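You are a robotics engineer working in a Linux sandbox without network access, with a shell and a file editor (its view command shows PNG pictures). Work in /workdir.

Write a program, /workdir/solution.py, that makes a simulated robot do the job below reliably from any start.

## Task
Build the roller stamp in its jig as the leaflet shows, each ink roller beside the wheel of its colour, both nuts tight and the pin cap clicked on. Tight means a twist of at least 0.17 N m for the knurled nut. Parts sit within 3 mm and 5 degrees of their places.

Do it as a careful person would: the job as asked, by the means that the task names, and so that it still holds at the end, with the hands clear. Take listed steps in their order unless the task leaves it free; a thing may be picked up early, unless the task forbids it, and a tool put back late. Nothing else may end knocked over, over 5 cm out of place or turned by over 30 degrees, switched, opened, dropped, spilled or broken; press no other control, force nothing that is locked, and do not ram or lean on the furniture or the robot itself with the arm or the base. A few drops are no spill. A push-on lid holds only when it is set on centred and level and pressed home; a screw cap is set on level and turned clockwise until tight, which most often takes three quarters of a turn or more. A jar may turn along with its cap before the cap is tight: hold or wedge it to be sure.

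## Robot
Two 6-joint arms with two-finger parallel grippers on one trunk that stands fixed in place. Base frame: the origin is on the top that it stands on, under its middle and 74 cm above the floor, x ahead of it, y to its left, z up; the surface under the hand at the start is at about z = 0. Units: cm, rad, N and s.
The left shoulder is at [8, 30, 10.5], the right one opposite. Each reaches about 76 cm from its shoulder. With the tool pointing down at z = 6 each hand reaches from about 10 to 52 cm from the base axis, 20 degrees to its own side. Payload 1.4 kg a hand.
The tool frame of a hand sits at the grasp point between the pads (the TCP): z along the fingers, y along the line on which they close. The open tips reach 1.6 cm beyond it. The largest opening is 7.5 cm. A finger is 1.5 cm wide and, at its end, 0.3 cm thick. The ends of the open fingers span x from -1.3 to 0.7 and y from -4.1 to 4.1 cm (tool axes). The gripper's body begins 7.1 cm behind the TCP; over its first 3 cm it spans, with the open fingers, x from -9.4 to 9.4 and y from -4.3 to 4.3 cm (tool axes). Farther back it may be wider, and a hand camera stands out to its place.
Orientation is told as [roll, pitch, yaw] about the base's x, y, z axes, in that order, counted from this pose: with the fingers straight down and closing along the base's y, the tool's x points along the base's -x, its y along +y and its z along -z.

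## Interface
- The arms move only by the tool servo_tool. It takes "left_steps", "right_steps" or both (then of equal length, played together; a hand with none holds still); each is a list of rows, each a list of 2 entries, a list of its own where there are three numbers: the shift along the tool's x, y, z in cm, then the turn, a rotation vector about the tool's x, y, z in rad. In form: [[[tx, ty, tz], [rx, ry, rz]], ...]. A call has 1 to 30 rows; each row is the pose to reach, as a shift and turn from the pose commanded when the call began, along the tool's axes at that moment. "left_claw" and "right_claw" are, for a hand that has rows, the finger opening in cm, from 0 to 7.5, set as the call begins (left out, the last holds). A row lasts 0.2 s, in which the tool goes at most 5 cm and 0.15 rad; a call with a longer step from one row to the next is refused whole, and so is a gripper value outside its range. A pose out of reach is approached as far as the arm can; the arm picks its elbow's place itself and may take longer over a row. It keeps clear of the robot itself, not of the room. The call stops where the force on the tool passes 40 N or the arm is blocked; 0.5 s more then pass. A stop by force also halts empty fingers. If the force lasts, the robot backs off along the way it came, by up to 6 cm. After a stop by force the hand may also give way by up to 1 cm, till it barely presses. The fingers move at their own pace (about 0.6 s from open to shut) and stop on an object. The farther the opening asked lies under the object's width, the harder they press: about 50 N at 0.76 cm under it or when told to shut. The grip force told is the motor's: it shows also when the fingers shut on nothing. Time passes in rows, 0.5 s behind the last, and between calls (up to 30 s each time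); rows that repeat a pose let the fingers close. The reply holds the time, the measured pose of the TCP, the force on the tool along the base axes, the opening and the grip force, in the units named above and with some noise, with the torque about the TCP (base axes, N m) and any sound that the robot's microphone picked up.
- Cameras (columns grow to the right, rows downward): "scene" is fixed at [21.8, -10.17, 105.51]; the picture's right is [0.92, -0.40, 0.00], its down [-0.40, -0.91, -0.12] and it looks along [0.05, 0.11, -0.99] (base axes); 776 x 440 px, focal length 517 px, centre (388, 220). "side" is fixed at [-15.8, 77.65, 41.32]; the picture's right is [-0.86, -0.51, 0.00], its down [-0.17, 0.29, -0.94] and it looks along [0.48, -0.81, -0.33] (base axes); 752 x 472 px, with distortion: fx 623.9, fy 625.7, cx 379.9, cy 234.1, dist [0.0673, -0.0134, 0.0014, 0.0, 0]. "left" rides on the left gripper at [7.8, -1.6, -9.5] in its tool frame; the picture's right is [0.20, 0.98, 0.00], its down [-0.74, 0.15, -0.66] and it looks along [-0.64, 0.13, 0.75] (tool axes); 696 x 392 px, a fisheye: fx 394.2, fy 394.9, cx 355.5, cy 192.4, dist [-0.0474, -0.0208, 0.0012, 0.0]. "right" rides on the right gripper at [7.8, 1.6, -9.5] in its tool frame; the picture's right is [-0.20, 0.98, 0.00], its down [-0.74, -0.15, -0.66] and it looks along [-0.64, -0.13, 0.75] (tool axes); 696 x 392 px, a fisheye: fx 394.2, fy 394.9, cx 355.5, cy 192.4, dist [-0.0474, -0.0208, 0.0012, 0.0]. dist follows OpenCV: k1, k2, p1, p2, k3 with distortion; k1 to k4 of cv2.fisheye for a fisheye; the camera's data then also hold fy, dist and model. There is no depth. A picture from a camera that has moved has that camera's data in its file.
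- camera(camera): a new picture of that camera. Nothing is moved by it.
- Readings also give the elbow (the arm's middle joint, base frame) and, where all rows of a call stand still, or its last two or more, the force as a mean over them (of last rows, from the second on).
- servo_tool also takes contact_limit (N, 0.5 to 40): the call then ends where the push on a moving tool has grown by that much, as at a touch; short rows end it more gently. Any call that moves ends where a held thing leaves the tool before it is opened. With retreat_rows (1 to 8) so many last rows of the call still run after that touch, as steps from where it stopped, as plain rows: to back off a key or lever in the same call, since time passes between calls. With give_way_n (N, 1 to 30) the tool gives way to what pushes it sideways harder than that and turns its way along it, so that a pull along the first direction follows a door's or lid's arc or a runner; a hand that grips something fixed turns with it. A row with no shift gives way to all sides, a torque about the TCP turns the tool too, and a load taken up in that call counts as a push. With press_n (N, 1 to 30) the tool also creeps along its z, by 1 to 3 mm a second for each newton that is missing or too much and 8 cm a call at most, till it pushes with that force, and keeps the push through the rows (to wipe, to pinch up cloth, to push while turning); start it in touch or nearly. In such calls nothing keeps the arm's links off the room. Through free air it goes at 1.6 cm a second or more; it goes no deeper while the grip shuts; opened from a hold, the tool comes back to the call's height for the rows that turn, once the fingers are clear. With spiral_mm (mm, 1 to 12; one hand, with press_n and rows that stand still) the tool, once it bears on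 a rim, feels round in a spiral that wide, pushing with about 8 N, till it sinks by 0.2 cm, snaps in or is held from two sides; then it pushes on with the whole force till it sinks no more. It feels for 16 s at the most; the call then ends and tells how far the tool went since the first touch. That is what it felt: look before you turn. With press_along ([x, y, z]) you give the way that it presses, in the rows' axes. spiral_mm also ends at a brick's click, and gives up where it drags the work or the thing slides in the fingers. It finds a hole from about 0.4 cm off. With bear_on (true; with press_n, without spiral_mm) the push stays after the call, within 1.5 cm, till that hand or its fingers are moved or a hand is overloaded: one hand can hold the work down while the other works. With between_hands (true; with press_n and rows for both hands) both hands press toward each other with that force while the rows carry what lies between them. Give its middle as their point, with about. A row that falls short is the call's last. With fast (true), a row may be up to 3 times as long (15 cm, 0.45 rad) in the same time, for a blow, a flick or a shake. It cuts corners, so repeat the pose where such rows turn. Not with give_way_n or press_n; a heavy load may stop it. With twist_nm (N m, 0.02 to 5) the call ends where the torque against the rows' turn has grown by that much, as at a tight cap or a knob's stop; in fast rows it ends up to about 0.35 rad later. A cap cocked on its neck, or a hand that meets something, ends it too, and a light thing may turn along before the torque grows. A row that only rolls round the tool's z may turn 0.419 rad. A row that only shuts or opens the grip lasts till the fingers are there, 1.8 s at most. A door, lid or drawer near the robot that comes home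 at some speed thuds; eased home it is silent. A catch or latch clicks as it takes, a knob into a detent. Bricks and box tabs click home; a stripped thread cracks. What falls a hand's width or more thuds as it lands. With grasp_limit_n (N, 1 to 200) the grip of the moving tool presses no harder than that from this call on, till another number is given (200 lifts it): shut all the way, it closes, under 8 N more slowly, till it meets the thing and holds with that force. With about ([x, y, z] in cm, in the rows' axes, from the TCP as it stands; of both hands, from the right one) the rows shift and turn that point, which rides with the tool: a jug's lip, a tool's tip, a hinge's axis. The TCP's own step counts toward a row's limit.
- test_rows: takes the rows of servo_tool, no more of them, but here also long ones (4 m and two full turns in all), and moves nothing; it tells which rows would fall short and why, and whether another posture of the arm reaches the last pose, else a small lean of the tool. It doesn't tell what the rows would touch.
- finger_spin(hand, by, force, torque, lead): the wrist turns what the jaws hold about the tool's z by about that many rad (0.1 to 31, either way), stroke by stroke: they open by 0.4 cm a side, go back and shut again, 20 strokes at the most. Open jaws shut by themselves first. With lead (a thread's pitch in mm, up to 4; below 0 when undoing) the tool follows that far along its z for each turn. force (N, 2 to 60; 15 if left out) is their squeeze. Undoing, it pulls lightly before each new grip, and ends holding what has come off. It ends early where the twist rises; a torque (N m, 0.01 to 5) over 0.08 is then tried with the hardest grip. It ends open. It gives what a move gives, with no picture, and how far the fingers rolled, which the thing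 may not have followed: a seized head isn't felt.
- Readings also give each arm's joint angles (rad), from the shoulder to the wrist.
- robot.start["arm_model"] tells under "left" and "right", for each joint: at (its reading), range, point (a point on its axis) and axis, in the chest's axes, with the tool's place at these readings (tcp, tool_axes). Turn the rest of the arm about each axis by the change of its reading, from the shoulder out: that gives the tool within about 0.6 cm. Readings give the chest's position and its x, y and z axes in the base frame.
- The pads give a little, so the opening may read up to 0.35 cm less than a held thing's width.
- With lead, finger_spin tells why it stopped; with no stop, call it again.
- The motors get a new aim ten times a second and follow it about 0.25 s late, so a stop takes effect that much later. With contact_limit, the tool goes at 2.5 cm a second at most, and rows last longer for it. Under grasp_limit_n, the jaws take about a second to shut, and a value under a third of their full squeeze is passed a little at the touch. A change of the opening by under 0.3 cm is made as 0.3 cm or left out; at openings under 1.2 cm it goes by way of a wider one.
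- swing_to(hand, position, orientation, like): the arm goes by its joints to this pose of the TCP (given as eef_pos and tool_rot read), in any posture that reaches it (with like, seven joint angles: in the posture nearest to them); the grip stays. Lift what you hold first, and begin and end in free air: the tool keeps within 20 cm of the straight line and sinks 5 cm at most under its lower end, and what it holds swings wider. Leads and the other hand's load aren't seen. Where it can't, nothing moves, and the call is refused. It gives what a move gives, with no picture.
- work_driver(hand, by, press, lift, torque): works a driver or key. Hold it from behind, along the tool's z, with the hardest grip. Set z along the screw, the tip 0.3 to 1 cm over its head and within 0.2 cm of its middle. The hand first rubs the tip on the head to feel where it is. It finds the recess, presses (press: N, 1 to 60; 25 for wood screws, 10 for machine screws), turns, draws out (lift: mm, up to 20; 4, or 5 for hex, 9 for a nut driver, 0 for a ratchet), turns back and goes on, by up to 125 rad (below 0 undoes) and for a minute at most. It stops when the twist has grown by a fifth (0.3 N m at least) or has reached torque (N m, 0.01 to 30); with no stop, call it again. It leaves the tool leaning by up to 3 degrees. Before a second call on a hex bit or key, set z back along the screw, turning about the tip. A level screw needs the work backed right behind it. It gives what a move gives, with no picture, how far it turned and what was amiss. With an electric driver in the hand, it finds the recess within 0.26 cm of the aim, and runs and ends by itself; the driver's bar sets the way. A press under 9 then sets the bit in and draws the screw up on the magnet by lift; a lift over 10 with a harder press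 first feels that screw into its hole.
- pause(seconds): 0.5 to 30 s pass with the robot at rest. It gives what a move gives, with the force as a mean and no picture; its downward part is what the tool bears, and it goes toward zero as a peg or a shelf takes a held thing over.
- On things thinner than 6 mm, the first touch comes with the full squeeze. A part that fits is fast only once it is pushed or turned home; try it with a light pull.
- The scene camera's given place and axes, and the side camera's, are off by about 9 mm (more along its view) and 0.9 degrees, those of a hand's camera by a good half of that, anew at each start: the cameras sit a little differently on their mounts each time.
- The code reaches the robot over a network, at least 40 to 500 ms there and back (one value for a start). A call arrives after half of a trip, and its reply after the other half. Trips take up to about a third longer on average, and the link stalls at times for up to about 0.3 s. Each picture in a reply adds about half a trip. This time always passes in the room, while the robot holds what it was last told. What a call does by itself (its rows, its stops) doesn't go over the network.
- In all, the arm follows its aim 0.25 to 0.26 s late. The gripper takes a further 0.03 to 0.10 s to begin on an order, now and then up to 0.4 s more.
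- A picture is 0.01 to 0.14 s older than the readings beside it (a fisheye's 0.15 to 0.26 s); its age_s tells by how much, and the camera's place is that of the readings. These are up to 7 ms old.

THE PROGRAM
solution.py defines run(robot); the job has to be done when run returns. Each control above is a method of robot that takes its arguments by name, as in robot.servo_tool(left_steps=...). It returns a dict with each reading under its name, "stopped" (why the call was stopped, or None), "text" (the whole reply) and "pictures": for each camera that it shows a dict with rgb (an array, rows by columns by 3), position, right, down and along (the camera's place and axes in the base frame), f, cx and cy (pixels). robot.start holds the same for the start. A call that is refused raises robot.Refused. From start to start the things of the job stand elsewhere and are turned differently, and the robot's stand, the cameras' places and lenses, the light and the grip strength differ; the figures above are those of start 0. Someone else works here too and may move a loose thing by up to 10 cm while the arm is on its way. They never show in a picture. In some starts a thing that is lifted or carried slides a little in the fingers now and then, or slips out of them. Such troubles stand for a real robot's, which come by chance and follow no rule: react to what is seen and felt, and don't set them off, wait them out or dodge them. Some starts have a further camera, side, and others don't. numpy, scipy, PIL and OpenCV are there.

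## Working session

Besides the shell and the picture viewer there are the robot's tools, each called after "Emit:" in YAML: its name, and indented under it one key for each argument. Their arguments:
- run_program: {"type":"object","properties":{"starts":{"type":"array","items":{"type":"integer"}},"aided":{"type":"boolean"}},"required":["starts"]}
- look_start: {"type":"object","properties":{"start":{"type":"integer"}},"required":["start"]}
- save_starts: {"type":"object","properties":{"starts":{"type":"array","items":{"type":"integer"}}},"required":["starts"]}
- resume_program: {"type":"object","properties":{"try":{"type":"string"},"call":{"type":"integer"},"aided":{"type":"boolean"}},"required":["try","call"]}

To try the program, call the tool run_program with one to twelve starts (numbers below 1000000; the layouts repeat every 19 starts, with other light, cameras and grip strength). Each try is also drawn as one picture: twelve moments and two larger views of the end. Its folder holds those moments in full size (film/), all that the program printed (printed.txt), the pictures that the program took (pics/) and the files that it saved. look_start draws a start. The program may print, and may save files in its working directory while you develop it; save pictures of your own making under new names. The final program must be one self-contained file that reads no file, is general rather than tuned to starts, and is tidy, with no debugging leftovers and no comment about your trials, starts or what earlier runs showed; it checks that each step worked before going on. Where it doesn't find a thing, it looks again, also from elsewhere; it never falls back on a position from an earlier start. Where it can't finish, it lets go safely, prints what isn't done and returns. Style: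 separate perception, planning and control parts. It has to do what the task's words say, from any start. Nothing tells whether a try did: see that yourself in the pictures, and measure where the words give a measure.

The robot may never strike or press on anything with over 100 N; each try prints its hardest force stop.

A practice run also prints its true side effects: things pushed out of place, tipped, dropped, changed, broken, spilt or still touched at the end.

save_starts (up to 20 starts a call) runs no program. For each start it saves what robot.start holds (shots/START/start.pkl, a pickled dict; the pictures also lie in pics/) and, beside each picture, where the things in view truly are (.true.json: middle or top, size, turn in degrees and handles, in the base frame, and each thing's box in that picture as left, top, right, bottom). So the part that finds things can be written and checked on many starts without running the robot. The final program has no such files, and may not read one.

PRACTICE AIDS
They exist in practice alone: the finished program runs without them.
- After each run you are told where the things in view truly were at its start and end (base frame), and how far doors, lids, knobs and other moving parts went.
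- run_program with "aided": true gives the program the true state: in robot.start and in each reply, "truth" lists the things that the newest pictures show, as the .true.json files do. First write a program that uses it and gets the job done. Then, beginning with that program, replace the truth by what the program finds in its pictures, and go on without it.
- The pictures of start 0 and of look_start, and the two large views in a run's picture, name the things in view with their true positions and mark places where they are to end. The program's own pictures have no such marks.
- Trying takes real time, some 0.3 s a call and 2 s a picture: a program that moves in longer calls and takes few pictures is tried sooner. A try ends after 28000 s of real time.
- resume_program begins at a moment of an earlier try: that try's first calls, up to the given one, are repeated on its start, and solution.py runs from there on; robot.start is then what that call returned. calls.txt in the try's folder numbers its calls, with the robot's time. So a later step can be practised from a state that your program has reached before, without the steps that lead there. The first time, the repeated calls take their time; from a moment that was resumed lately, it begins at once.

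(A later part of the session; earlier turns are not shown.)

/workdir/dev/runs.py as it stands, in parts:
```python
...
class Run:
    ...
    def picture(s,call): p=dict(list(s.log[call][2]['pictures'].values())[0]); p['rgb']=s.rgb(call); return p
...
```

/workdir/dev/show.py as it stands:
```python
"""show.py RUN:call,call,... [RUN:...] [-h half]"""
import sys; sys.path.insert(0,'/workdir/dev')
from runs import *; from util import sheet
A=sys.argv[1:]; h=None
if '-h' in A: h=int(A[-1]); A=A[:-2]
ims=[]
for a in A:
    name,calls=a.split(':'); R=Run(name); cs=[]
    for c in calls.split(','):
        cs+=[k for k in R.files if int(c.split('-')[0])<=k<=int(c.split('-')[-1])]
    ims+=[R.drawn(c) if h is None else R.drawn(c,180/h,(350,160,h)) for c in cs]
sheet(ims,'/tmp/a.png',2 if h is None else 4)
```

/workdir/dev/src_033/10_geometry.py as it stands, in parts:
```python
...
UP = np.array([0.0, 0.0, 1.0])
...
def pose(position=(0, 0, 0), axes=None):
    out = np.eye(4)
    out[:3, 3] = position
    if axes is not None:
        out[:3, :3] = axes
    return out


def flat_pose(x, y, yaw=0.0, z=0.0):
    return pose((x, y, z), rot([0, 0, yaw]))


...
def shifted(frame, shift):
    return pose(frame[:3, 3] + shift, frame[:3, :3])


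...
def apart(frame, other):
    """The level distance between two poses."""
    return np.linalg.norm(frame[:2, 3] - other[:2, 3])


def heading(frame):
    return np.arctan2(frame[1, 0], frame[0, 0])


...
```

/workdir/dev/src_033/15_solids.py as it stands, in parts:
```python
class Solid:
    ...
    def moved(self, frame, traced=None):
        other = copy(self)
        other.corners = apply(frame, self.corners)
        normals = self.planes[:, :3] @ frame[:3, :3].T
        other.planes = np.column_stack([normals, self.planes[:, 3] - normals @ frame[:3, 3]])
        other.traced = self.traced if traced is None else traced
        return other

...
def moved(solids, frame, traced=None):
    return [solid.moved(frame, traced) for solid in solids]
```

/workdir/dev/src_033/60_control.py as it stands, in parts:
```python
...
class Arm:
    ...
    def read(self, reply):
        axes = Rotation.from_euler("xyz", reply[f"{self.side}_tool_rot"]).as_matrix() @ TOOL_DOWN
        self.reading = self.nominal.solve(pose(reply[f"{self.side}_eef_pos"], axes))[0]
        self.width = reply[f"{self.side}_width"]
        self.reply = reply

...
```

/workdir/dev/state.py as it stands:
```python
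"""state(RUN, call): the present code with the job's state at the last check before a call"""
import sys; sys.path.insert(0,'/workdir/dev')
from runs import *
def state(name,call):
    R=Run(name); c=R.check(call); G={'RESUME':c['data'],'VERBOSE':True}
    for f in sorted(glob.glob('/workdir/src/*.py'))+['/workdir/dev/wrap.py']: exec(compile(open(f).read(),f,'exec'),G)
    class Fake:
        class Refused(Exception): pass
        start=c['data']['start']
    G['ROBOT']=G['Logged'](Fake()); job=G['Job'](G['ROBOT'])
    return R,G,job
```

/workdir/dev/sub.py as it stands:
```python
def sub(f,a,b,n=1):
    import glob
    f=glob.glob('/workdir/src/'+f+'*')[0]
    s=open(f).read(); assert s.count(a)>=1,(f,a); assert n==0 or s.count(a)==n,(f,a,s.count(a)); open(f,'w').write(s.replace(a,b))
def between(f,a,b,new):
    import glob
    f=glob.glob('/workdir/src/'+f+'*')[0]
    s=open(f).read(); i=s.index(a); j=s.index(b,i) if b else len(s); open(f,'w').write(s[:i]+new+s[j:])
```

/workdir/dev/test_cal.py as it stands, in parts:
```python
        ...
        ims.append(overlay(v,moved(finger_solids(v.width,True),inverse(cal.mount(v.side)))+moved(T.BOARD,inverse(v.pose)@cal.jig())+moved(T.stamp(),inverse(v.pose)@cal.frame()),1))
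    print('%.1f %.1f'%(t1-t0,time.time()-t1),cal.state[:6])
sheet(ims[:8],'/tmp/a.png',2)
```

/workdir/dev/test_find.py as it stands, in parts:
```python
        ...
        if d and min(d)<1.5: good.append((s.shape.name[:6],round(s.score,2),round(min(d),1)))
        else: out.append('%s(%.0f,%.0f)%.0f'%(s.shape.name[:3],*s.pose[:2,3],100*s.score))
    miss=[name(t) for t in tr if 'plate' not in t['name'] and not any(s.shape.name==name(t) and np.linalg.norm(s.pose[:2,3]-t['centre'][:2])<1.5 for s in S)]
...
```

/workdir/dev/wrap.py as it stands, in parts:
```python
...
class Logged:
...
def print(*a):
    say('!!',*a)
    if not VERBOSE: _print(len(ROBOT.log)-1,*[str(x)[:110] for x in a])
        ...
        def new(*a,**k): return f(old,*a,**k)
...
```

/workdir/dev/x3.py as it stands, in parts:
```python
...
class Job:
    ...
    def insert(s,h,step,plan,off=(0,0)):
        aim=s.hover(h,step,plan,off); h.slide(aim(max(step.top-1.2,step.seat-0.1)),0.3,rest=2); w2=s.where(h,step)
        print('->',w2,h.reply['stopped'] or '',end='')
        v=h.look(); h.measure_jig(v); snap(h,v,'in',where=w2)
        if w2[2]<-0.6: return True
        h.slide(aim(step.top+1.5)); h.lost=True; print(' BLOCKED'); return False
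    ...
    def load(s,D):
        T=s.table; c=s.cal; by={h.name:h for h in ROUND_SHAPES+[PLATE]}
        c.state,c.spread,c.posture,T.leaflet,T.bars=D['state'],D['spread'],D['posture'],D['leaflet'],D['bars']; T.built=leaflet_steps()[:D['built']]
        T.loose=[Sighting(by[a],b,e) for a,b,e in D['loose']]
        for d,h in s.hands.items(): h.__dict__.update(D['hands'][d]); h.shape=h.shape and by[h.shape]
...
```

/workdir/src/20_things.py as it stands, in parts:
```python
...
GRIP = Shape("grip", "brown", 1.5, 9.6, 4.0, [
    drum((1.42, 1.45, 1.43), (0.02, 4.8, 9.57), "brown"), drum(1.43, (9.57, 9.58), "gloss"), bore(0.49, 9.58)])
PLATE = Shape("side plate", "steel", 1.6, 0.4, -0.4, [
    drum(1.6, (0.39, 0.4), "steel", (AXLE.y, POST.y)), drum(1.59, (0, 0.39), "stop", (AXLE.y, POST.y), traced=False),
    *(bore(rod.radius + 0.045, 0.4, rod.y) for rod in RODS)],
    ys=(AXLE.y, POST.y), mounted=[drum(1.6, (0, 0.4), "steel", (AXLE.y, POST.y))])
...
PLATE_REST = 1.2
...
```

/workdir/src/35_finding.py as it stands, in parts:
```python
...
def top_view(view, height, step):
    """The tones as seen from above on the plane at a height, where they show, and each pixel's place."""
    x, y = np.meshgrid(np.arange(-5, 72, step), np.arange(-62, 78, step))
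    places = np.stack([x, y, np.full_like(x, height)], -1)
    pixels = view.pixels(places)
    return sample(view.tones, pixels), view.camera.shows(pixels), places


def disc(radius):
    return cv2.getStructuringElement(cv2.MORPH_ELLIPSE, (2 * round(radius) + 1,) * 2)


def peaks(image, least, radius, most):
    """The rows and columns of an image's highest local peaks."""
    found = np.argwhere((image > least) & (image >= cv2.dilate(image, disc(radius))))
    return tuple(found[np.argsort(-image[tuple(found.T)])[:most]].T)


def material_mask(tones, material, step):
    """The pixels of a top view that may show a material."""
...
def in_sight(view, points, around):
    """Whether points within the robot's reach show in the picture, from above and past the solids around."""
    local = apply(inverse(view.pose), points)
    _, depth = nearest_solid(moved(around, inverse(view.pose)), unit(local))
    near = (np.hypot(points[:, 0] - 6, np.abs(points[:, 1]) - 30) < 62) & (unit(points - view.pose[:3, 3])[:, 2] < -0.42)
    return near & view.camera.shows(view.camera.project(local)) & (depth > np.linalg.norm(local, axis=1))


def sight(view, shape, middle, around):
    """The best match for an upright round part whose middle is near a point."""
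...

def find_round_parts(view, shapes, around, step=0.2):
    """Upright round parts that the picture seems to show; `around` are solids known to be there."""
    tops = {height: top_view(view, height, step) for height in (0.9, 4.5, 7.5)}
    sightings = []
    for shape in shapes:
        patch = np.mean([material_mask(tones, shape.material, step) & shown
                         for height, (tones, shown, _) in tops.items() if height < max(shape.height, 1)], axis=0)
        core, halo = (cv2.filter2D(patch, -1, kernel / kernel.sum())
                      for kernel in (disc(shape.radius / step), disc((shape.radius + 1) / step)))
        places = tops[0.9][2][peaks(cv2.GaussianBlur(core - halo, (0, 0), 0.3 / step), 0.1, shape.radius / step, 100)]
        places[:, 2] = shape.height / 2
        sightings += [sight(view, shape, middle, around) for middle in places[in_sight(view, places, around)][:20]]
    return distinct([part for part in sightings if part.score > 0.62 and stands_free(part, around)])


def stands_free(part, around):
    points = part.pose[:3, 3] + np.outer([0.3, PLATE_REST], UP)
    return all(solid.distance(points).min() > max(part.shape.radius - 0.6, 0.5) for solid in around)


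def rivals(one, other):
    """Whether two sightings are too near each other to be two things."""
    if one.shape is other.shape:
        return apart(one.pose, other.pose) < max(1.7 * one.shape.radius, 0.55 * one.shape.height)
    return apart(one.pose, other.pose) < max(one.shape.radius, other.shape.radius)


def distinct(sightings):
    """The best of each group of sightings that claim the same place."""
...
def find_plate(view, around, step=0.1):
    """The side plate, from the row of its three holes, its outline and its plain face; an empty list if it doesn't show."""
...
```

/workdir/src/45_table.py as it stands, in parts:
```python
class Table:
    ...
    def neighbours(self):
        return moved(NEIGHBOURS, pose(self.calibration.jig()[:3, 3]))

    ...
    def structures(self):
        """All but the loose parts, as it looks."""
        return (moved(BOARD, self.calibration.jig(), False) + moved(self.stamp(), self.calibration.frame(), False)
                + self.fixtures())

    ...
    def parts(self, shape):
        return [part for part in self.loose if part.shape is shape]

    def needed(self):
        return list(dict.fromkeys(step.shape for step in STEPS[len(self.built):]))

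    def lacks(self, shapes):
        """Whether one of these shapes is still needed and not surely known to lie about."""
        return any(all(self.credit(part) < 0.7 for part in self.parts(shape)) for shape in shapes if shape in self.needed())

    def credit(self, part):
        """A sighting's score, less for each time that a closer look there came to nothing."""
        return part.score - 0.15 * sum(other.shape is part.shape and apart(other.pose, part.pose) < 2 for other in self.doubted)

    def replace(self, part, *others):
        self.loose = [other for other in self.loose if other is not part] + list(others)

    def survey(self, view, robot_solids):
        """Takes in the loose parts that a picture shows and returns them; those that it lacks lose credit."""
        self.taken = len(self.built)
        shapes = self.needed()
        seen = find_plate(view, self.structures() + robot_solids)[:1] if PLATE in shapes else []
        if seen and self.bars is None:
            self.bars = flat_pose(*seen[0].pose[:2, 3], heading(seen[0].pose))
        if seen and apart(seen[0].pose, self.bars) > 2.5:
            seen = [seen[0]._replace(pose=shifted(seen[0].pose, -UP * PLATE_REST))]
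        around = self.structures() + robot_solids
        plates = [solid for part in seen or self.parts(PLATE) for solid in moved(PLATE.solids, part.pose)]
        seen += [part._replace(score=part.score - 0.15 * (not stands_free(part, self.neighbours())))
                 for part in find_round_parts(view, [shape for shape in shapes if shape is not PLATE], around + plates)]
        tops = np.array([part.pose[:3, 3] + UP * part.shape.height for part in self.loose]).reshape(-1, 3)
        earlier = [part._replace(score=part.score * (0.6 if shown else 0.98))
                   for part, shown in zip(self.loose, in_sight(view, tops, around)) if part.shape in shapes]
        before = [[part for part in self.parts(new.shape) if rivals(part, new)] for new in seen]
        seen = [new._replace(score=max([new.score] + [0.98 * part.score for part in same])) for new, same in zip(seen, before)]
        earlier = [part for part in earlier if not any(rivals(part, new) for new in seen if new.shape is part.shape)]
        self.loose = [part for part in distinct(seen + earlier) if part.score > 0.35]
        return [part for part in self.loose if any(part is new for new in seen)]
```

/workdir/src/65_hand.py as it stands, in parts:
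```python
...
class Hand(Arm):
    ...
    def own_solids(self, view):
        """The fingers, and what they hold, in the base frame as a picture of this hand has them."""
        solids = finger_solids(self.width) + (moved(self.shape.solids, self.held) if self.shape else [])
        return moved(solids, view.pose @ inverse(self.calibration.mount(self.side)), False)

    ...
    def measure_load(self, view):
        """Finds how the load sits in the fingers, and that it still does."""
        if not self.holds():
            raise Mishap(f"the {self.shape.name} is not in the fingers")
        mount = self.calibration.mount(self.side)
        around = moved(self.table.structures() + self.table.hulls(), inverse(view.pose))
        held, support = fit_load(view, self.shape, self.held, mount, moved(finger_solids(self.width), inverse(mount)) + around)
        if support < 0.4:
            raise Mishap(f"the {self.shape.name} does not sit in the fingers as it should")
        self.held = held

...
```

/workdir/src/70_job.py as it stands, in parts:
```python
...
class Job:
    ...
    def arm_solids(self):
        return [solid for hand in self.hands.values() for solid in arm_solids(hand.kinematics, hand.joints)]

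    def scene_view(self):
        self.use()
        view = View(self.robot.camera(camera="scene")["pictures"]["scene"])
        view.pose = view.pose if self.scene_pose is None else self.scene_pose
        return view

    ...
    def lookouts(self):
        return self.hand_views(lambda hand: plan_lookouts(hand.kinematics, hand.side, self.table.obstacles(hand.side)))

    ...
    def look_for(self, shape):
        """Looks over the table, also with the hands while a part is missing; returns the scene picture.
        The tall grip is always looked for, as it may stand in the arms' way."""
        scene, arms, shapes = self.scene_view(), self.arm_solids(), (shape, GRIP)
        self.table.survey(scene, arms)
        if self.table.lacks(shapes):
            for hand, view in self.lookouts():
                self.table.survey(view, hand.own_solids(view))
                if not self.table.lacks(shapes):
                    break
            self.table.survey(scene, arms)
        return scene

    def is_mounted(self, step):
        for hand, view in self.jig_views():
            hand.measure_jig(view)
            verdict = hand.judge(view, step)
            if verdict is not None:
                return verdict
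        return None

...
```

```bash
cd /workdir; cp -r src dev/src_034; python - <<'E'
import sys; sys.path.insert(0,'dev')
from sub import *
between('35','def find_round_parts','def stands_free','''def find_round_parts(view, shapes, around, step=0.2):
    """Upright round parts that the picture seems to show; `around` are solids known to be there.
    Patches of a part's material are tried in turn, first those that stand most alone."""
    tops = {height: top_view(view, height, step) for height in (0.9, 4.5, 7.5)}
    sightings = []
    for shape in shapes:
        patch = np.mean([material_mask(tones, shape.material, step) & shown
                         for height, (tones, shown, _) in tops.items() if height < max(shape.height, 1)], axis=0)
        inner = disc(shape.radius / step)
        outer = disc((len(inner) - 1) / 2 + 5) & ~np.pad(inner, 5)
        core, ring = (cv2.GaussianBlur(cv2.filter2D(patch, -1, kernel / kernel.sum()), (0, 0), 0.3 / step) for kernel in (inner, outer))
        found = peaks(core - ring, 0.13, shape.radius / step, 300)
        places = tops[0.9][2][found][np.argsort((3 * ring - core)[found])] * [1, 1, 0] + UP * shape.height / 2
        sightings += [sight(view, shape, middle, around) for middle in places[in_sight(view, places, around)][:25]]
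    return distinct([part for part in sightings if part.score > 0.62 and stands_free(part, around)])


''')
E
cat > dev/test_scene.py <<'E'
import sys,time; sys.path.insert(0,'/workdir/dev')
from state import *
old=open('/workdir/dev/src_034/35_finding.py').read(); old=old[old.index('def find_round_parts'):old.index('def stands_free')].replace('find_round_parts','old_find')
for name in sys.argv[1:]:
    R=Run(name); call=[n['call'] for n in R.notes if n['tag']=='check' and n['index']==1][0]
    R,G,job=state(name,call); exec(old,G)
    c=[i for i in R.files if i>call and 'scene' in R.files[i]][0]
    v=G['View'](R.picture(c)); v.pose=job.scene_pose
    around=job.table.structures()+[s for side in G['SIDES'] for s in job.table.parked[side]]+[s for p in job.table.parts(G['PLATE']) for s in G['moved'](G['PLATE'].solids,p.pose)]
    shapes=[s for s in job.table.needed() if s is not G['PLATE']]
    t=time.time(); A=G['old_find'](v,shapes,around); t1=time.time(); B=G['find_round_parts'](v,shapes,around); t2=time.time()
    f=lambda A,B:['%s(%.0f,%.0f)%.0f'%(a.shape.name[:8],*a.pose[:2,3],100*a.score) for a in A if not any(b.shape is a.shape and G['apart'](a.pose,b.pose)<1 for b in B)]
    print(name,len(A),len(B),'%.1f %.1f'%(t1-t,t2-t1),'lost',*f(A,B),'| new',*f(B,A))
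E
ls runs | grep -E "^(028|034)" | tr '\n' ' '; python dev/test_scene.py $(ls runs | grep -E "^(028|034)")
```

```text
028_start0 028_start1 028_start10 028_start11 028_start12 028_start13 028_start2 028_start4 028_start5 028_start6 028_start7 028_start9 034_start14 034_start16 034_start17 034_start18 028_start0 20 20 1.4 1.5 lost | new
028_start1 21 22 1.5 1.7 lost | new pin cap(29,3)72
028_start10 21 20 1.3 1.4 lost red roll(41,-12)69 | new
028_start11 21 21 1.4 1.5 lost | new
028_start12 21 21 1.3 1.4 lost | new
028_start13 21 21 1.5 1.6 lost | new
028_start2 21 19 1.6 1.7 lost pin cap(41,12)72 spacer(41,10)62 | new
028_start4 20 21 1.5 1.6 lost | new pin cap(42,4)63
028_start5 21 20 1.6 1.8 lost pin cap(41,10)79 pin cap(-1,21)69 | new pin cap(31,-56)62
028_start6 20 20 1.6 1.8 lost | new
028_start7 22 23 1.7 1.9 lost pin cap(42,10)69 | new pin cap(42,2)68 pin cap(42,4)68
028_start9 22 22 1.4 1.6 lost | new
034_start14 22 23 1.6 1.8 lost | new pin cap(30,-3)75
034_start16 21 21 1.5 1.8 lost | new
034_start17 22 25 1.7 1.8 lost | new pin cap(23,-7)74 pin cap(23,-10)74 pin cap(23,-4)73
034_start18 17 20 1.6 1.8 lost | new spacer(13,58)90 spacer(39,65)88 pin cap(42,40)77
```

```bash
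cd /workdir; python - <<'E'
import sys; sys.path.insert(0,'dev')
from sub import *
between('45','    def survey',None,'''    def survey(self, view, robot_solids):
        """Takes in the loose parts that a picture shows and returns them; those that it lacks lose credit."""
        self.taken = len(self.built)
        shapes, around = self.needed(), self.structures() + robot_solids
        seen = self.survey_plate(view, around) if PLATE in shapes else []
        around = self.structures() + robot_solids
        plates = [solid for part in seen or self.parts(PLATE) for solid in moved(PLATE.solids, part.pose)]
        seen += [part._replace(score=part.score - 0.15 * (not stands_free(part, self.neighbours())))
                 for part in find_round_parts(view, [shape for shape in shapes if shape is not PLATE], around + plates)]
        before = [[part for part in self.parts(new.shape) if rivals(part, new)] for new in seen]
        seen = [new._replace(score=max([new.score] + [0.98 * part.score for part in same])) for new, same in zip(seen, before)]
        earlier = [part._replace(score=part.score * (0.6 if is_gone(view, part, around) else 0.98)) for part in self.loose
                   if part.shape in shapes and not any(part is other for same in before for other in same)]
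        self.loose = [part for part in distinct(seen + earlier) if part.score > 0.35]
        return [part for part in self.loose if any(part is new for new in seen)]

    def survey_plate(self, view, around):
        """The side plate if it shows: on its bars where it's first seen, and on the table anywhere else."""
        seen = find_plate(view, around)[:1]
        if seen and self.bars is None:
            self.bars = flat_pose(*seen[0].pose[:2, 3], heading(seen[0].pose))
        return [part._replace(pose=shifted(part.pose, -UP * PLATE_REST * (apart(part.pose, self.bars) > 2.5))) for part in seen]
''')
sub('35','''def stands_free(''','''def is_gone(view, part, around):
    """Whether a part's place is in sight and shows nothing like it."""
    place, height = part.pose[:3, 3], part.shape.height
    return (in_sight(view, place + [UP * height], around)[0]
            and (part.shape is PLATE or sight(view, part.shape, place + UP * height / 2, around).score < 0.55))


def stands_free(''')
between('70','        scene, arms, shapes = self','    def is_mounted','''        scene, shapes = self.scene_view(), (shape, GRIP)
        seen = self.table.survey(scene, self.arm_solids())
        if self.table.lacks(shapes):
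            for hand, view in self.lookouts():
                self.table.survey(view, hand.own_solids(view))
                if not self.table.lacks(shapes):
                    break
            self.table.loose = distinct(self.table.loose + seen)
        return scene

''')
E
grep -n "!!" runs/034_start17/lines.txt runs/034_start14/lines.txt; awk '$1>=484 && $1<=545' runs/034_start17/lines.txt; awk '$1>=940 && $1<=975' runs/034_start14/lines.txt
```

```text
runs/034_start17/lines.txt:43:  66   172 !! mounting the spacer: the spacer is not where it was seen
runs/034_start17/lines.txt:305: 496  1020 !! mounting the grip: the grip does not sit in the fingers as it should
runs/034_start17/lines.txt:632: 993  2031 !! The stamp is built.
runs/034_start14/lines.txt:589: 956  2029 !! tightening the nut: the right hand can't get where it should
runs/034_start14/lines.txt:624:1024  2166 !! The stamp is built.
 485  1002     near pin cap(13.9,-13.2)89 grip(0.6,-8.0)83
 485  1002     part 0.89/56 x2 0 
 488  1007     part 0.75/61 x2 0 
 491  1014     slide take err [-0.07 -0.03 -0.08] z 5.63
 495  1020     slide take err [0.13 0.06 0.13] z 8.84
 496  1020     load 0.34/115 x2 0 LOW
 496  1020     load 0.39/119 x2 0 LOW
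 496  1020     load 0.30/120 x2 4 LOW
 496  1020     load 0.34/148 x2 9 LOW
 496  1020     load 0.31/130 x2 10 LOW
 496  1020     load 0.17/115 x2 0 LOW
 496  1020     load 0.19/98 x2 1 LOW
 496  1020 !! mounting the grip: the grip does not sit in the fingers as it should
 496  1020 set_down [ 0.52 -8.22]
 499  1025     slide set_down err [ 0.02 -0.03  0.03] z 5.64
 504  1041 == 15 mounting the grip
 505  1041 take grip right tilt -0.25 yaw -2.27 [ 0.69 -8.8 ] score 0.85 cost 4.96
 509  1059     near grip(0.2,-8.4)83
 509  1059     part 0.68/154 x2 0 
 512  1063     part 0.63/188 x2 0 LOW
 515  1070     slide take err [-0.04  0.02 -0.13] z 5.52
 519  1077     slide take err [-0.02  0.18  0.01] z 8.66
 520  1077     load 0.66/325 x2 3 
 520  1077     held shift [ 0.24  0.   -0.01] turn [0. 0. 0.] w 2.84
 524  1094     load 0.86/327 x2 1 
 524  1094     held shift [ 0.05  0.   -0.11] turn [-0.   -0.01 -0.  ] w 2.84
 524  1094     jig 0.94/256 x2 0 
 526  1097     hover [-0.02  0.05  0.32] beside (0, 0, 0) release 0.00
 527  1100     slide thread err [-0.01  0.06  0.08] z 16.46
 528  1104     slide mount err [-0.    0.09  0.21] z 7.14
 530  1106     slide mount err [0.26 0.09 0.17] z 8.64
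 531  1106     jig 0.83/579 x2 9 
 532  1109     presence 0.44
 532  1109 == 16 mounting the side plate
 535  1116 take side plate right tilt 0.20 yaw 1.57 [37.98  1.94] score 1.00 cost 1.23
 538  1125     near
 538  1125     part 0.93/220 x2 0 
 541  1128     part 0.75/257 x2 6 
 544  1133     slide take err [ 0.23 -0.1   0.  ] z 2.49
 940  1999     nudge -0.03 w 2.26
 944  2010     nudge 0.02 w 2.34
 945  2012     nudge 0.02 w 2.34
 946  2013     nudge -0.01 w 2.34
 947  2015     nudge -0.02 w 2.34
 948  2017     nudge 0.04 w 2.34
 949  2018     nudge 0.07 w 2.34
 950  2020     nudge 0.12 w 2.34
 951  2021     nudge 0.09 w 2.33
 952  2023     nudge 0.11 w 2.30
 953  2024     nudge -0.00 w 2.28
 954  2026     nudge 0.14 w 2.26
 956  2029 !! tightening the nut: the right hand can't get where it should
 959  2038 == 20 tightening the nut
 962  2045     jig 0.55/573 x2 4 LOW
 962  2045     height -0.09
 965  2051     slide straddle err [-0.03 -0.11 -0.08] z 13.54
 966  2053     nudge 0.00 w 4.16
 967  2054     nudge 0.00 w 4.16
 968  2056     nudge 0.04 w 4.16
 969  2058     nudge 0.01 w 4.16
 971  2062     nudge 0.30 w 2.29
 975  2066     jig 0.73/527 x2 6 
 975  2066     height -0.06
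 975  2066 == 21 mounting the pin cap
```

```bash
cd /workdir; python dev/show.py 034_start17:496,520; python - <<'E'
import sys; sys.path.insert(0,'/workdir/dev')
from runs import *
R=Run('034_start14')
for i in (954,955,956,957):
    print(i,R.log[i][0],{k:v for k,v in R.log[i][1].items() if 'steps' not in k}); print(R.log[i][2]['text'][:700] if i in(955,) else R.log[i][2].get('right_joint angles'))
E
```

```text
954 servo_tool {}
[0.642, 0.328, 0.0, 1.382, 1.269, 1.604, 0.127]
955 servo_tool {'right_claw': 3.2}
clock: 2027.5
left_eef_pos: [14.6, 43.39, 18.58]
left_tool_rot: [0.003, -0.438, 1.01]
left_force: [0.5, 0.8, 0.0]
left_mean force: [0.28, 0.08, -0.09]
left_torque: [0.0, -0.01, 0.02]
left_width: 3.56
left_grip_force: 0.0
left_joint angles: [-0.993, -0.621, 0.0, 2.014, 1.311, 1.581, 0.016]
left_elbow: [-1.29, 18.8, 32.0]
right_eef_pos: [34.12, -8.88, 13.6]
right_tool_rot: [-0.01, -0.164, 0.515]
right_force: [0.4, -0.1, 0.1]
right_mean force: [-0.27, 0.13, -0.12]
right_torque: [0.01, 0.02, 0.0]
right_width: 3.26
right_grip_force: 0.0
right_joint angles: [0.642, 0.328, 0.0, 1.381, 1.271, 1.602, 0.126]
right_elbow: [14.41, -23.71, 35.5]
right hand out of reach, approached as far as the arm can: 
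956 swing_to {'hand': 'right', 'position': [34.11653137251505, -8.88259863204855, 13.599294241179564], 'orientation': [-0.009999999999999898, -0.16399999999999992, 0.5149999999999999], 'like': [0.6429771564712621, 0.3284395158872222, 0.0, 1.3816887815129357, 1.2700419048431124, 1.6015554991458265, 0.12631079581408897]}
[0.644, 0.328, 0.0, 1.381, 1.271, 1.602, 0.126]
957 servo_tool {}
[0.661, 0.356, 0.0, 1.264, 1.457, 1.398, -1.091]
```

View /tmp/a.png

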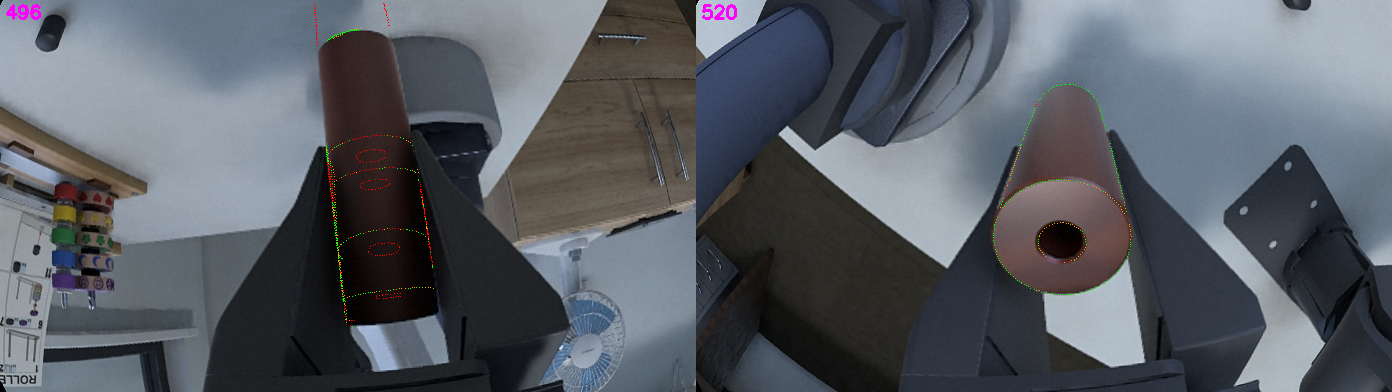

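```bash
cd /workdir; python - <<'E'
import sys; sys.path.insert(0,'dev')
from sub import *
sub('65','if support < 0.4:','if support < 0.3:')
E
ls runs | grep start8; ls shots/8 shots/8/pics; python - <<'E'
import json,cv2
t=json.load(open('/workdir/shots/8/pics/000_scene.true.json'))
t=t if isinstance(t,list) else t.get('things',t)
for x in t: print(x['name'],x.get('centre'),x.get('box'))
im=cv2.imread('/workdir/shots/8/pics/000_scene.png'); cv2.imwrite('/tmp/a.png',cv2.resize(im,None,fx=1.8,fy=1.8,interpolation=cv2.INTER_CUBIC))
E
```

```text
016_start8
017_start8
018_start8
019_start8
shots/8:
pics
start.pkl

shots/8/pics:
000_left.json
000_left.png
000_left.true.json
000_right.json
000_right.png
000_right.true.json
000_scene.json
000_scene.png
000_scene.true.json
000_side.json
000_side.png
000_side.true.json
red picture wheel [18.7, -0.4, 0.6] [383, 212, 405, 234]
red ink roller [26.9, -25.8, 1.0] [509, 215, 521, 227]
yellow picture wheel [37.9, 14.8, 0.6] [344, 113, 365, 135]
spacer ring [10.8, -10.3, 0.4] [422, 266, 432, 276]
yellow ink roller [38.3, -23.6, 1.0] [512, 164, 524, 176]
green picture wheel [20.2, 13.5, 0.6] [325, 188, 347, 210]
spacer ring [10.7, -0.5, 0.4] [379, 253, 388, 263]
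green ink roller [35.5, -16.7, 1.0] [480, 167, 491, 178]
blue picture wheel [35.1, 26.2, 0.6] [292, 111, 314, 133]
spacer ring [5.7, -18.1, 0.4] [450, 300, 460, 309]
blue ink roller [17.0, -14.3, 1.0] [447, 243, 459, 255]
purple picture wheel [15.5, 23.7, 0.6] [274, 195, 296, 217]
spacer ring [12.0, -5.1, 0.4] [401, 254, 410, 263]
purple ink roller [24.9, -17.2, 1.0] [469, 213, 481, 224]
wooden grip [41.6, -33.2, 4.8] [555, 151, 577, 176]
side plate [39.0, 2.0, 1.3] [376, 120, 444, 149]
```

View /tmp/a.png

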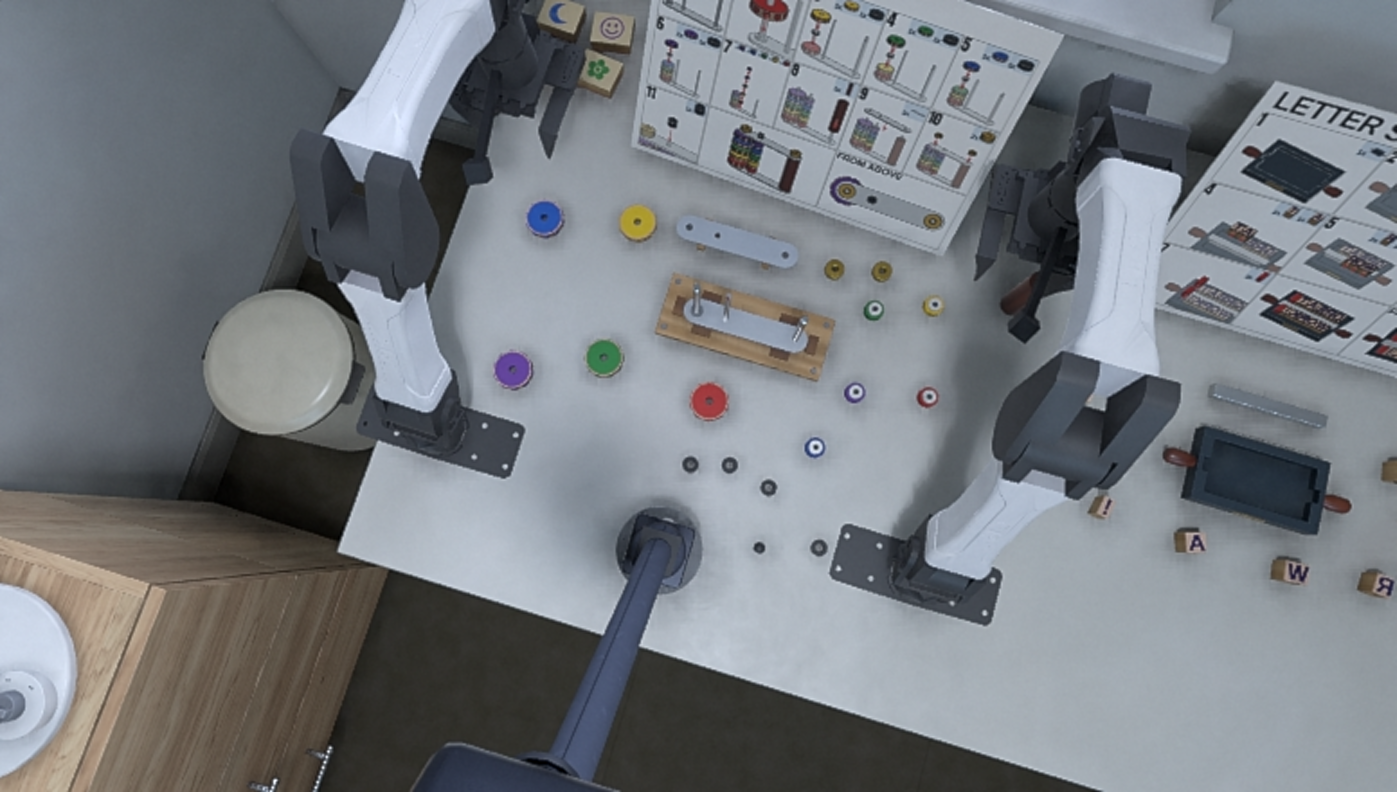

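```bash
cd /workdir; for r in 016 017 018 019; do echo == $r; wc -l runs/${r}_start8/calls.txt; head -c 1500 runs/${r}_start8/printed.txt | tail -12; done; sed -n 1,187p src/10_geometry.py | grep -n "class Kinematics" ; awk '/class Kinematics/,0' src/10_geometry.py
```

```text
== 016
317 runs/016_start8/calls.txt
245 mounting the spacer: the fingers met something beside the spacer
254 mounting the spacer: there is no room to take the spacer
262 mounting the spacer: there is no room to take the spacer
274 mounting the spacer: the fingers met something beside the spacer
283 mounting the spacer: there is no room to take the spacer
291 mounting the spacer: there is no room to take the spacer
299 mounting the spacer: there is no room to take the spacer
313 mounting the spacer: the fingers met something beside the spacer
317 Not done: mounting the spacer, mounting the purple wheel, mounting the red roller, mounting the yellow roller,
== 017
139 runs/017_start8/calls.txt
dict_keys(['stopped', 'text', 'left hand would fall short', 'pictures']) left hand would fall short: row 22, 23, 24, 25 (row 22: the arm would meet the robot's body; short by 0.6 cm and 0.0 rad; no clear posture reaches the last pose from here; it does with the tool turned by [-0.157, 0.209, 0.0] rad about the base axes)
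dict_keys(['stopped', 'text', 'left hand would fall short', 'pictures']) left hand would fall short: row 5, 20, 21, 22, 23, 24, 25, 26 (row 5: joint 4 at its end (1 is at the shoulder); short by 13.3 cm and 4.398 rad; no clear posture reaches the last pose from here; it does with the tool turned by [0.122, 0.209, -0.105] rad about the base axes)
Traceback (most recent call last):
  File "solution.py", line 1902, in run
    mid=np.r_[q[0][0],-0.3,1.5,1.0,np.pi/2,q[0][5]]
              ~^^^
IndexError: index 0 is out of bounds for axis 0 with size 0
== 018
492 runs/018_start8/calls.txt
== 019
336 runs/019_start8/calls.txt
74:class Kinematics:
class Kinematics:
    """Closed-form kinematics of one arm, for single poses or stacks of them."""

    JOINTS = [0, 1, 3, 4, 5, 6]
    SQUARE = np.array([0, 0, np.pi / 2, np.pi / 2, np.pi / 2, 0])

    def __init__(self, start, side):
        model = start["arm_model"][side]
        self.limits = np.array(model["range"])[self.JOINTS]
        points = np.array(model["point"] + [model["tcp"]])[self.JOINTS + [7]]
        points = points + np.round(start["chest position"], 1)
        axes = unit(np.array(model["axis"])[self.JOINTS])
        for j, turn in enumerate(self.SQUARE - np.array(model["at"])[self.JOINTS]):
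            spin = rot(axes[j] * turn)
            points[j + 1:] = (points[j + 1:] - points[j]) @ spin.T + points[j]
            axes[j + 1:] = axes[j + 1:] @ spin.T
        self.hand = np.sign(axes[0, 2])
        self.base = np.r_[points[0, :2], 0.0]
        wrist = np.array([points[5, 0], points[5, 1], points[4, 2]])
        self.links = np.diff([self.base, *points[1:4], wrist], axis=0) * [1, 0, 1]
        self.tool = TOOL_DOWN @ (points[6] - wrist) * [1, 0, 1]
        self.stand = np.eye(4)

    def displaced(self, step):
        """The same arm, shifted and leaning a little about its foot."""
        other = copy(self)
        other.stand = pose(self.base) @ small_pose(step) @ pose(-self.base)
        return other

    def chain(self, q):
        """The tool's pose, and the points of shoulder, elbow, wrist pitch and wrist centre."""
        q = np.asarray(q, float) - self.SQUARE
        swing = self.hand * q[..., 0]
        pitch = np.cumsum(q[..., :4] * [0, 1, 1, 1], axis=-1)
        out = np.cumsum(np.cos(pitch) * self.links[:, 0] + np.sin(pitch) * self.links[:, 2], -1)
        high = np.cumsum(np.cos(pitch) * self.links[:, 2] - np.sin(pitch) * self.links[:, 0], -1)
        points = self.base + np.stack([out * np.cos(swing)[..., None], out * np.sin(swing)[..., None], high], -1)
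        angles = np.stack([pitch[..., 3], -self.hand * q[..., 4], -self.hand * q[..., 5]], -1)
        axes = rot(swing[..., None] * UP) @ Rotation.from_euler("YXZ", angles).as_matrix() @ TOOL_DOWN
        frame = np.zeros(q.shape[:-1] + (4, 4))
        frame[..., :3, :3] = axes
        frame[..., :3, 3] = points[..., 3, :] + axes @ self.tool
        frame[..., 3, 3] = 1
        return self.stand @ frame, apply(self.stand, points)

    def forward(self, q):
        return self.chain(q)[0]

    def loads(self, q):
        """How hard the arm's weight turns each joint, in units of what is usual there."""
        tool, (shoulder, elbow, wrist, centre) = self.chain(q)
        out, hand = rot(self.hand * q[0] * UP)[0] * [1, -1, 0], apply(tool, (-2, 0, -9))
        return np.array([0, (1.2 * elbow + 1.3 * wrist + 0.75 * hand - 3.25 * shoulder) @ out / 100,
                         (0.8 * wrist + 0.75 * hand - 1.55 * elbow) @ out / 40, (hand - wrist) @ out / 10,
                         np.cross(out, hand - centre)[2] * self.hand / 10, 0])

    def solve(self, frame):
        """Joint angles for a pose, and their least room to a limit (negative: out of reach)."""
        frame = inverse(self.stand) @ frame
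        axes = frame[..., :3, :3]
        wrist = frame[..., :3, 3] - axes @ self.tool - self.base
        swing = np.arctan2(wrist[..., 1], wrist[..., 0])
        local = rot(-swing[..., None] * UP) @ axes @ TOOL_DOWN
        pitch, roll, spin = np.moveaxis(Rotation.from_matrix(local).as_euler("YXZ"), -1, 0)
        shoulder, upper, fore, drop = self.links
        out = np.hypot(wrist[..., 0], wrist[..., 1]) - shoulder[0] - np.sin(pitch) * drop[2]
        high = wrist[..., 2] - shoulder[2] - np.cos(pitch) * drop[2]
        a, b, span = np.linalg.norm(upper), np.linalg.norm(fore), np.hypot(out, high)
        stretch = (span ** 2 - a ** 2 - b ** 2) / (2 * a * b)
        bend = np.arccos(np.clip(stretch, -1, 1))
        lean = np.arctan2(out, high) - np.arctan2(b * np.sin(bend), a + b * np.cos(bend))
        q2 = lean - np.arctan2(upper[0], upper[2])
        q3 = lean + bend - np.arctan2(fore[0], fore[2]) - q2
        q = np.stack([self.hand * swing, q2, q3, pitch - q2 - q3, -self.hand * roll, -self.hand * spin], -1)
        q = q + self.SQUARE
        room = np.minimum(q - self.limits[:, 0], self.limits[:, 1] - q).min(-1)
        return q, np.minimum(room, 3 * (0.95 - stretch))


class Camera:
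    """A camera's lens (pinhole, radial or fisheye) and its pose as the robot tells it."""

    def __init__(self, picture):
        axes = np.column_stack([picture["right"], picture["down"], picture["along"]])
        self.told = pose(picture["position"], rot(rot_log(axes)))
        self.focal = np.array([picture["f"], picture.get("fy", picture["f"])])
        self.centre = np.array([picture["cx"], picture["cy"]])
        self.fisheye = picture.get("model") == "fisheye"
        dist = np.asarray(picture.get("dist", np.zeros(4)), float)
        self.terms = np.r_[dist[:4][::-1] if self.fisheye else dist[:2][::-1], 1.0]
        self.size = np.array(picture["rgb"].shape[1::-1])

    def project(self, points):
        """Pixels of points that are given in the camera's own axes."""
        off = np.hypot(points[..., 0], points[..., 1]) + 1e-9
        angle = np.minimum(np.arctan2(off, points[..., 2]), 1.25)
        radius = angle if self.fisheye else np.tan(np.minimum(angle, 1.0))
        radius = radius * np.polyval(self.terms, radius ** 2)
        return points[..., :2] * (radius / off)[..., None] * self.focal + self.centre

    def rays(self, pixels):
        """Unit rays through pixels, in the camera's own axes."""
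        plane = (np.asarray(pixels, float) - self.centre) / self.focal
        seen = np.hypot(plane[..., 0], plane[..., 1]) + 1e-9
        radius = seen
        for _ in range(8):
            radius = np.minimum(seen / np.polyval(self.terms, radius ** 2), 1.3)
        angle = radius if self.fisheye else np.arctan(radius)
        return np.concatenate([plane * (np.sin(angle) / seen)[..., None], np.cos(angle)[..., None]], -1)

    def shows(self, pixels, border=0.0):
        return np.all((pixels >= border) & (pixels <= self.size - 1 - border), axis=-1)
```

```bash
cd /workdir; ls -la runs/018_start8 runs/019_start8 | grep -v "^d"; ls -lt dev/*.py | head -40 | awk '{print $8,$9}' | tr '\n' ' '; diff <(tail -60 runs/019_start8/solution.py) /dev/null | tail -45 | cut -c1-220
```

```text
runs/018_start8:
total 2188
-rw-r--r--  1 agent agent   10454 Jan  1  1970 calls.txt
-rw-r--r--  1 agent agent 1331856 Jan  1  1970 film.png
-rw-r--r--  1 agent agent       0 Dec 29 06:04 printed.txt
-rw-r--r--  1 agent agent  779775 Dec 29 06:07 probe.pkl
-rw-r--r--  1 agent agent   93956 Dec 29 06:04 solution.py

runs/019_start8:
total 1852
-rw-r--r--  1 agent agent    7059 Jan  1  1970 calls.txt
-rw-r--r--  1 agent agent 1387960 Jan  1  1970 film.png
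-rw-r--r--  1 agent agent       0 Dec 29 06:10 printed.txt
-rw-r--r--  1 agent agent  381131 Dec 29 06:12 probe.pkl
-rw-r--r--  1 agent agent   95050 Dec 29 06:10 solution.py
17:12 dev/test_scene.py 15:25 dev/last.py 15:15 dev/wrap.py 15:14 dev/state.py 13:45 dev/resume_data.py 08:40 dev/joints.py 07:18 dev/replay.py 06:34 dev/sub.py 06:21 dev/test_plan.py 06:19 dev/stats.py 06:09 dev/probe.py 06:00 dev/calls.py 05:59 dev/zoom.py 04:59 dev/mkresume.py 04:59 dev/show.py 04:59 dev/runs.py 04:44 dev/test_find.py 04:30 dev/test_cal.py 04:14 dev/r7.py 03:43 dev/r6.py 02:59 dev/r5.py 02:59 dev/nutlib.py 02:22 dev/r4.py 01:58 dev/r3.py 01:58 dev/x3.py 01:55 dev/stiff.py 01:43 dev/x2.py 01:42 dev/fitk3.py 01:38 dev/geo_all.py 01:37 dev/geofit.py 01:35 dev/landmarks.py 01:34 dev/geo_parts.py 01:17 dev/x1.py 01:17 dev/logging_robot.py 01:09 dev/fitk2.py 01:06 dev/geo_rods.py 01:05 dev/views5.py 01:05 dev/geo_finger.py 01:02 dev/geo_jig.py 01:02 dev/viz.py <                 return True
<             except Mishap as mishap:
<                 print(f"{name}: {mishap}")
<                 self.withdraw()
<         return False
< 
< 
< def run(robot):
<     job = Job(robot)
<     tasks = job.tasks()
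<     while tasks and job.attempt(*tasks[0]):
<         del tasks[0]
<     job.withdraw()
<     print("Not done: " + ", ".join(name for name, _ in tasks) if tasks else "The stamp is built.")
< 
< 
< SEL=[('left', 6.024680169190258, 17.02277393542205, 0.32, -2.3447772999628302), ('left', 13.512431584694982, 16.294701624305603, 0.32, 0.5370840773149368), ('left', 13.076241255280696, 18.679766610214386, 0.1, -2.21499
< 
< 
< import pickle
< def run(robot):
<     job=Job(robot); out=[]
<     for h in job.hands.values(): h.fold()
<     for side,h in job.hands.items():
<         K=h.nominal
<         h.follow(joint_path([h.joints,np.r_[0.5,-0.3,1.5,1.0,np.pi/2,0]]),3.0); h.anchor()
<         def test(tools,key):
<             q,room=K.solve(tools); 
<             mid=np.r_[q[0][0],-0.3,1.5,1.0,np.pi/2,q[0][5]]
<             qs=np.vstack([np.linspace(h.command,mid,8)[1:],np.linspace(mid,q[0],6)[1:-1],q])
<             o=K.forward(h.command)
<             steps=[pose_step(o,K.forward(r)).reshape(2,3).tolist() for r in qs]
<             try: r=robot.test_rows(**{side+'_steps':steps}); t=r['text']
<             except robot.Refused as e: t='REF '+str(e)
<             out.append((side,*key,qs,t))
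<         for s,x,y,tilt,yaw in SEL:
<             if s==side: test(np.array([pose((x,y,z),hand_axes(tilt,yaw)) for z in np.linspace(13,-1,15)]),('old',x,y,tilt,yaw))
<         for shape,x,y in ((SPACER,5.7,-18.1),(ROLLERS[0],9.9,-18.4),(CAP,12.8,-24.4),(CAP,11.4,-15.8),(WHEELS[0],12.3,15.4),(WHEELS[0],13.2,44.3),(CAP,14.7,-24.4)):
<             for tilt in (-0.6,-0.3,0,0.3,0.6):
<                 for yaw in YAWS[::2]:
<                     tools=column(grasp(Sighting(shape,flat_pose(x,y),1),tilt,yaw),np.linspace(6,-2,9))
<                     room,gap=column_room(K,tools,[0.0],hand_spheres(side,2*shape.radius+0.7),STAND)
<                     if room.min()>0.02 and gap[:7].min()>0: test(tools,('new',x,y,tilt,yaw))
<         h.follow(joint_path([h.joints,h.PARKED])); h.anchor()
<     pickle.dump(out,open('probe.pkl','wb'))
```

```bash
cd /workdir; python - <<'E'
import pickle,re,numpy as np
for r in ('018','019'):
    D=pickle.load(open(f'runs/{r}_start8/probe.pkl','rb'))
    print(r,len(D),[type(x).__name__ for x in D[0]],D[0][:-2])
D=pickle.load(open('runs/019_start8/probe.pkl','rb'))
for d in D:
    if d[1]=='new' and d[2]==5.7:
        t=d[-1]; m=re.search(r'row (\d+).*?\(row \d+: ([^;]*); short by ([\d.]+)',t)
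        print(d[0],d[4],round(d[5],2),len(d[-2]),(m.group(1),m.group(2)[:30],m.group(3)) if m else t[:50])
E
```

```text
Traceback (most recent call last):
  File "<stdin>", line 4, in <module>
KeyError: slice(None, -2, None)
```

```bash
cd /workdir; python - <<'E'
import pickle,re,numpy as np
D=pickle.load(open('runs/018_start8/probe.pkl','rb')); print(len(D),{k:(v if not isinstance(v,np.ndarray) else v.shape) for k,v in D[0].items()})
D=pickle.load(open('runs/019_start8/probe.pkl','rb'))
for d in D:
    if d[1]=='new' and d[2]==5.7:
        t=d[-1]; m=re.search(r'row (\d+).*?\(row \d+: ([^;]*); short by ([\d.]+)',t)
        print(d[0],d[4],round(d[5],2),len(d[-2]),(m.group(1),m.group(2)[-12:],m.group(3)) if m else t[:50])
E
```

```text
2 {'left': {'at': [0.011, 0.43459, 0.0, 1.33256, 1.3748, 1.55177, 0.01501], 'range': [[-2.58309, 3.01942], [-1.53589, 2.05949], [0.0, 0.0], [0.03491, 3.05433], [-1.53589, 1.53589], [0.03491, 3.10669], [-2.05949, 2.05949]], 'point': [[6.0, 30.0, -4.09], [8.0, 29.98, 0.0], [8.0, 29.98, 0.0], [19.11, 29.85, 23.95], [44.31, 29.58, 25.05], [48.26, 29.54, 17.65], [44.31, 29.51, 14.12]], 'axis': [[0.0, 0.0, -1.0], [0.011, 0.9999, 0.0], [0.0, 0.0, 0.0], [0.011, 0.9999, 0.0], [0.011, 0.9999, 0.0], [0.9999, -0.011, -0.0004], [0.0006, 0.0191, 0.9998]], 'slides': [False, False, False, False, False, False, False], 'tcp': [39.9, 29.24, 1.03], 'tool_axes': [[-1.0, -0.0041, 0.0007], [-0.0041, 0.9998, -0.0191], [-0.0006, -0.0191, -0.9998]]}, 'right': {'at': [0.00942, 0.4468, 0.0, 1.28875, 1.41721, 1.55544, 0.01623], 'range': [[-2.58309, 3.01942], [-1.53589, 2.05949], [0.0, 0.0], [0.03491, 3.05433], [-1.53589, 1.53589], [0.03491, 3.10669], [-2.05949, 2.05949]], 'point': [[6.0, -30.0, -4.09], [8.0, -29.98, 0.0], [8.0, -29.98, 0.0], [19.41, -29.87, 23.81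], [44.56, -29.63, 25.71], [48.43, -29.6, 18.27], [44.44, -29.58, 14.78]], 'axis': [[0.0, 0.0, 1.0], [-0.0094, 1.0, 0.0], [0.0, 0.0, 0.0], [-0.0094, 1.0, 0.0], [-0.0094, 1.0, 0.0], [-0.9999, -0.0094, 0.0112], [-0.0114, 0.0152, -0.9998]], 'slides': [False, False, False, False, False, False, False], 'tcp': [39.89, -29.36, 1.74], 'tool_axes': [[-0.9999, 0.0068, 0.0115], [0.007, 0.9999, 0.0151], [-0.0114, 0.0152, -0.9998]]}}
left -0.6 0.35 20 ('11', 'he other arm', '5.7')
left 0.6 -2.79 20 ('11', 'he other arm', '4.8')
left 0.6 -2.44 20 ('12', 'he other arm', '1.7')
left 0.6 -2.09 20 ('11', 'he other arm', '4.7')
right -0.6 0.35 20 ('12', "robot's body", '1.2')
right -0.6 0.7 20 ('12', "robot's body", '0.8')
right -0.6 1.05 20 ('13', "robot's body", '1.1')
right -0.6 1.4 20 ('13', "robot's body", '0.8')
right -0.6 2.79 20 ('6', "robot's body", '2.3')
right -0.3 0.7 20 ('13', "robot's body", '1.1')
right -0.3 1.05 20 ('13', "robot's body", '0.9')
right -0.3 1.4 20 ('13', "robot's body", '0.6')
right -0.3 2.44 20 ('7', "robot's body", '1.0')
right 0 0.7 20 ('13', "robot's body", '0.8')
right 0 1.05 20 ('13', "robot's body", '0.8')
right 0 2.44 20 ('13', "robot's body", '0.7')
right 0.3 1.05 20 ('13', "robot's body", '0.7')
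```

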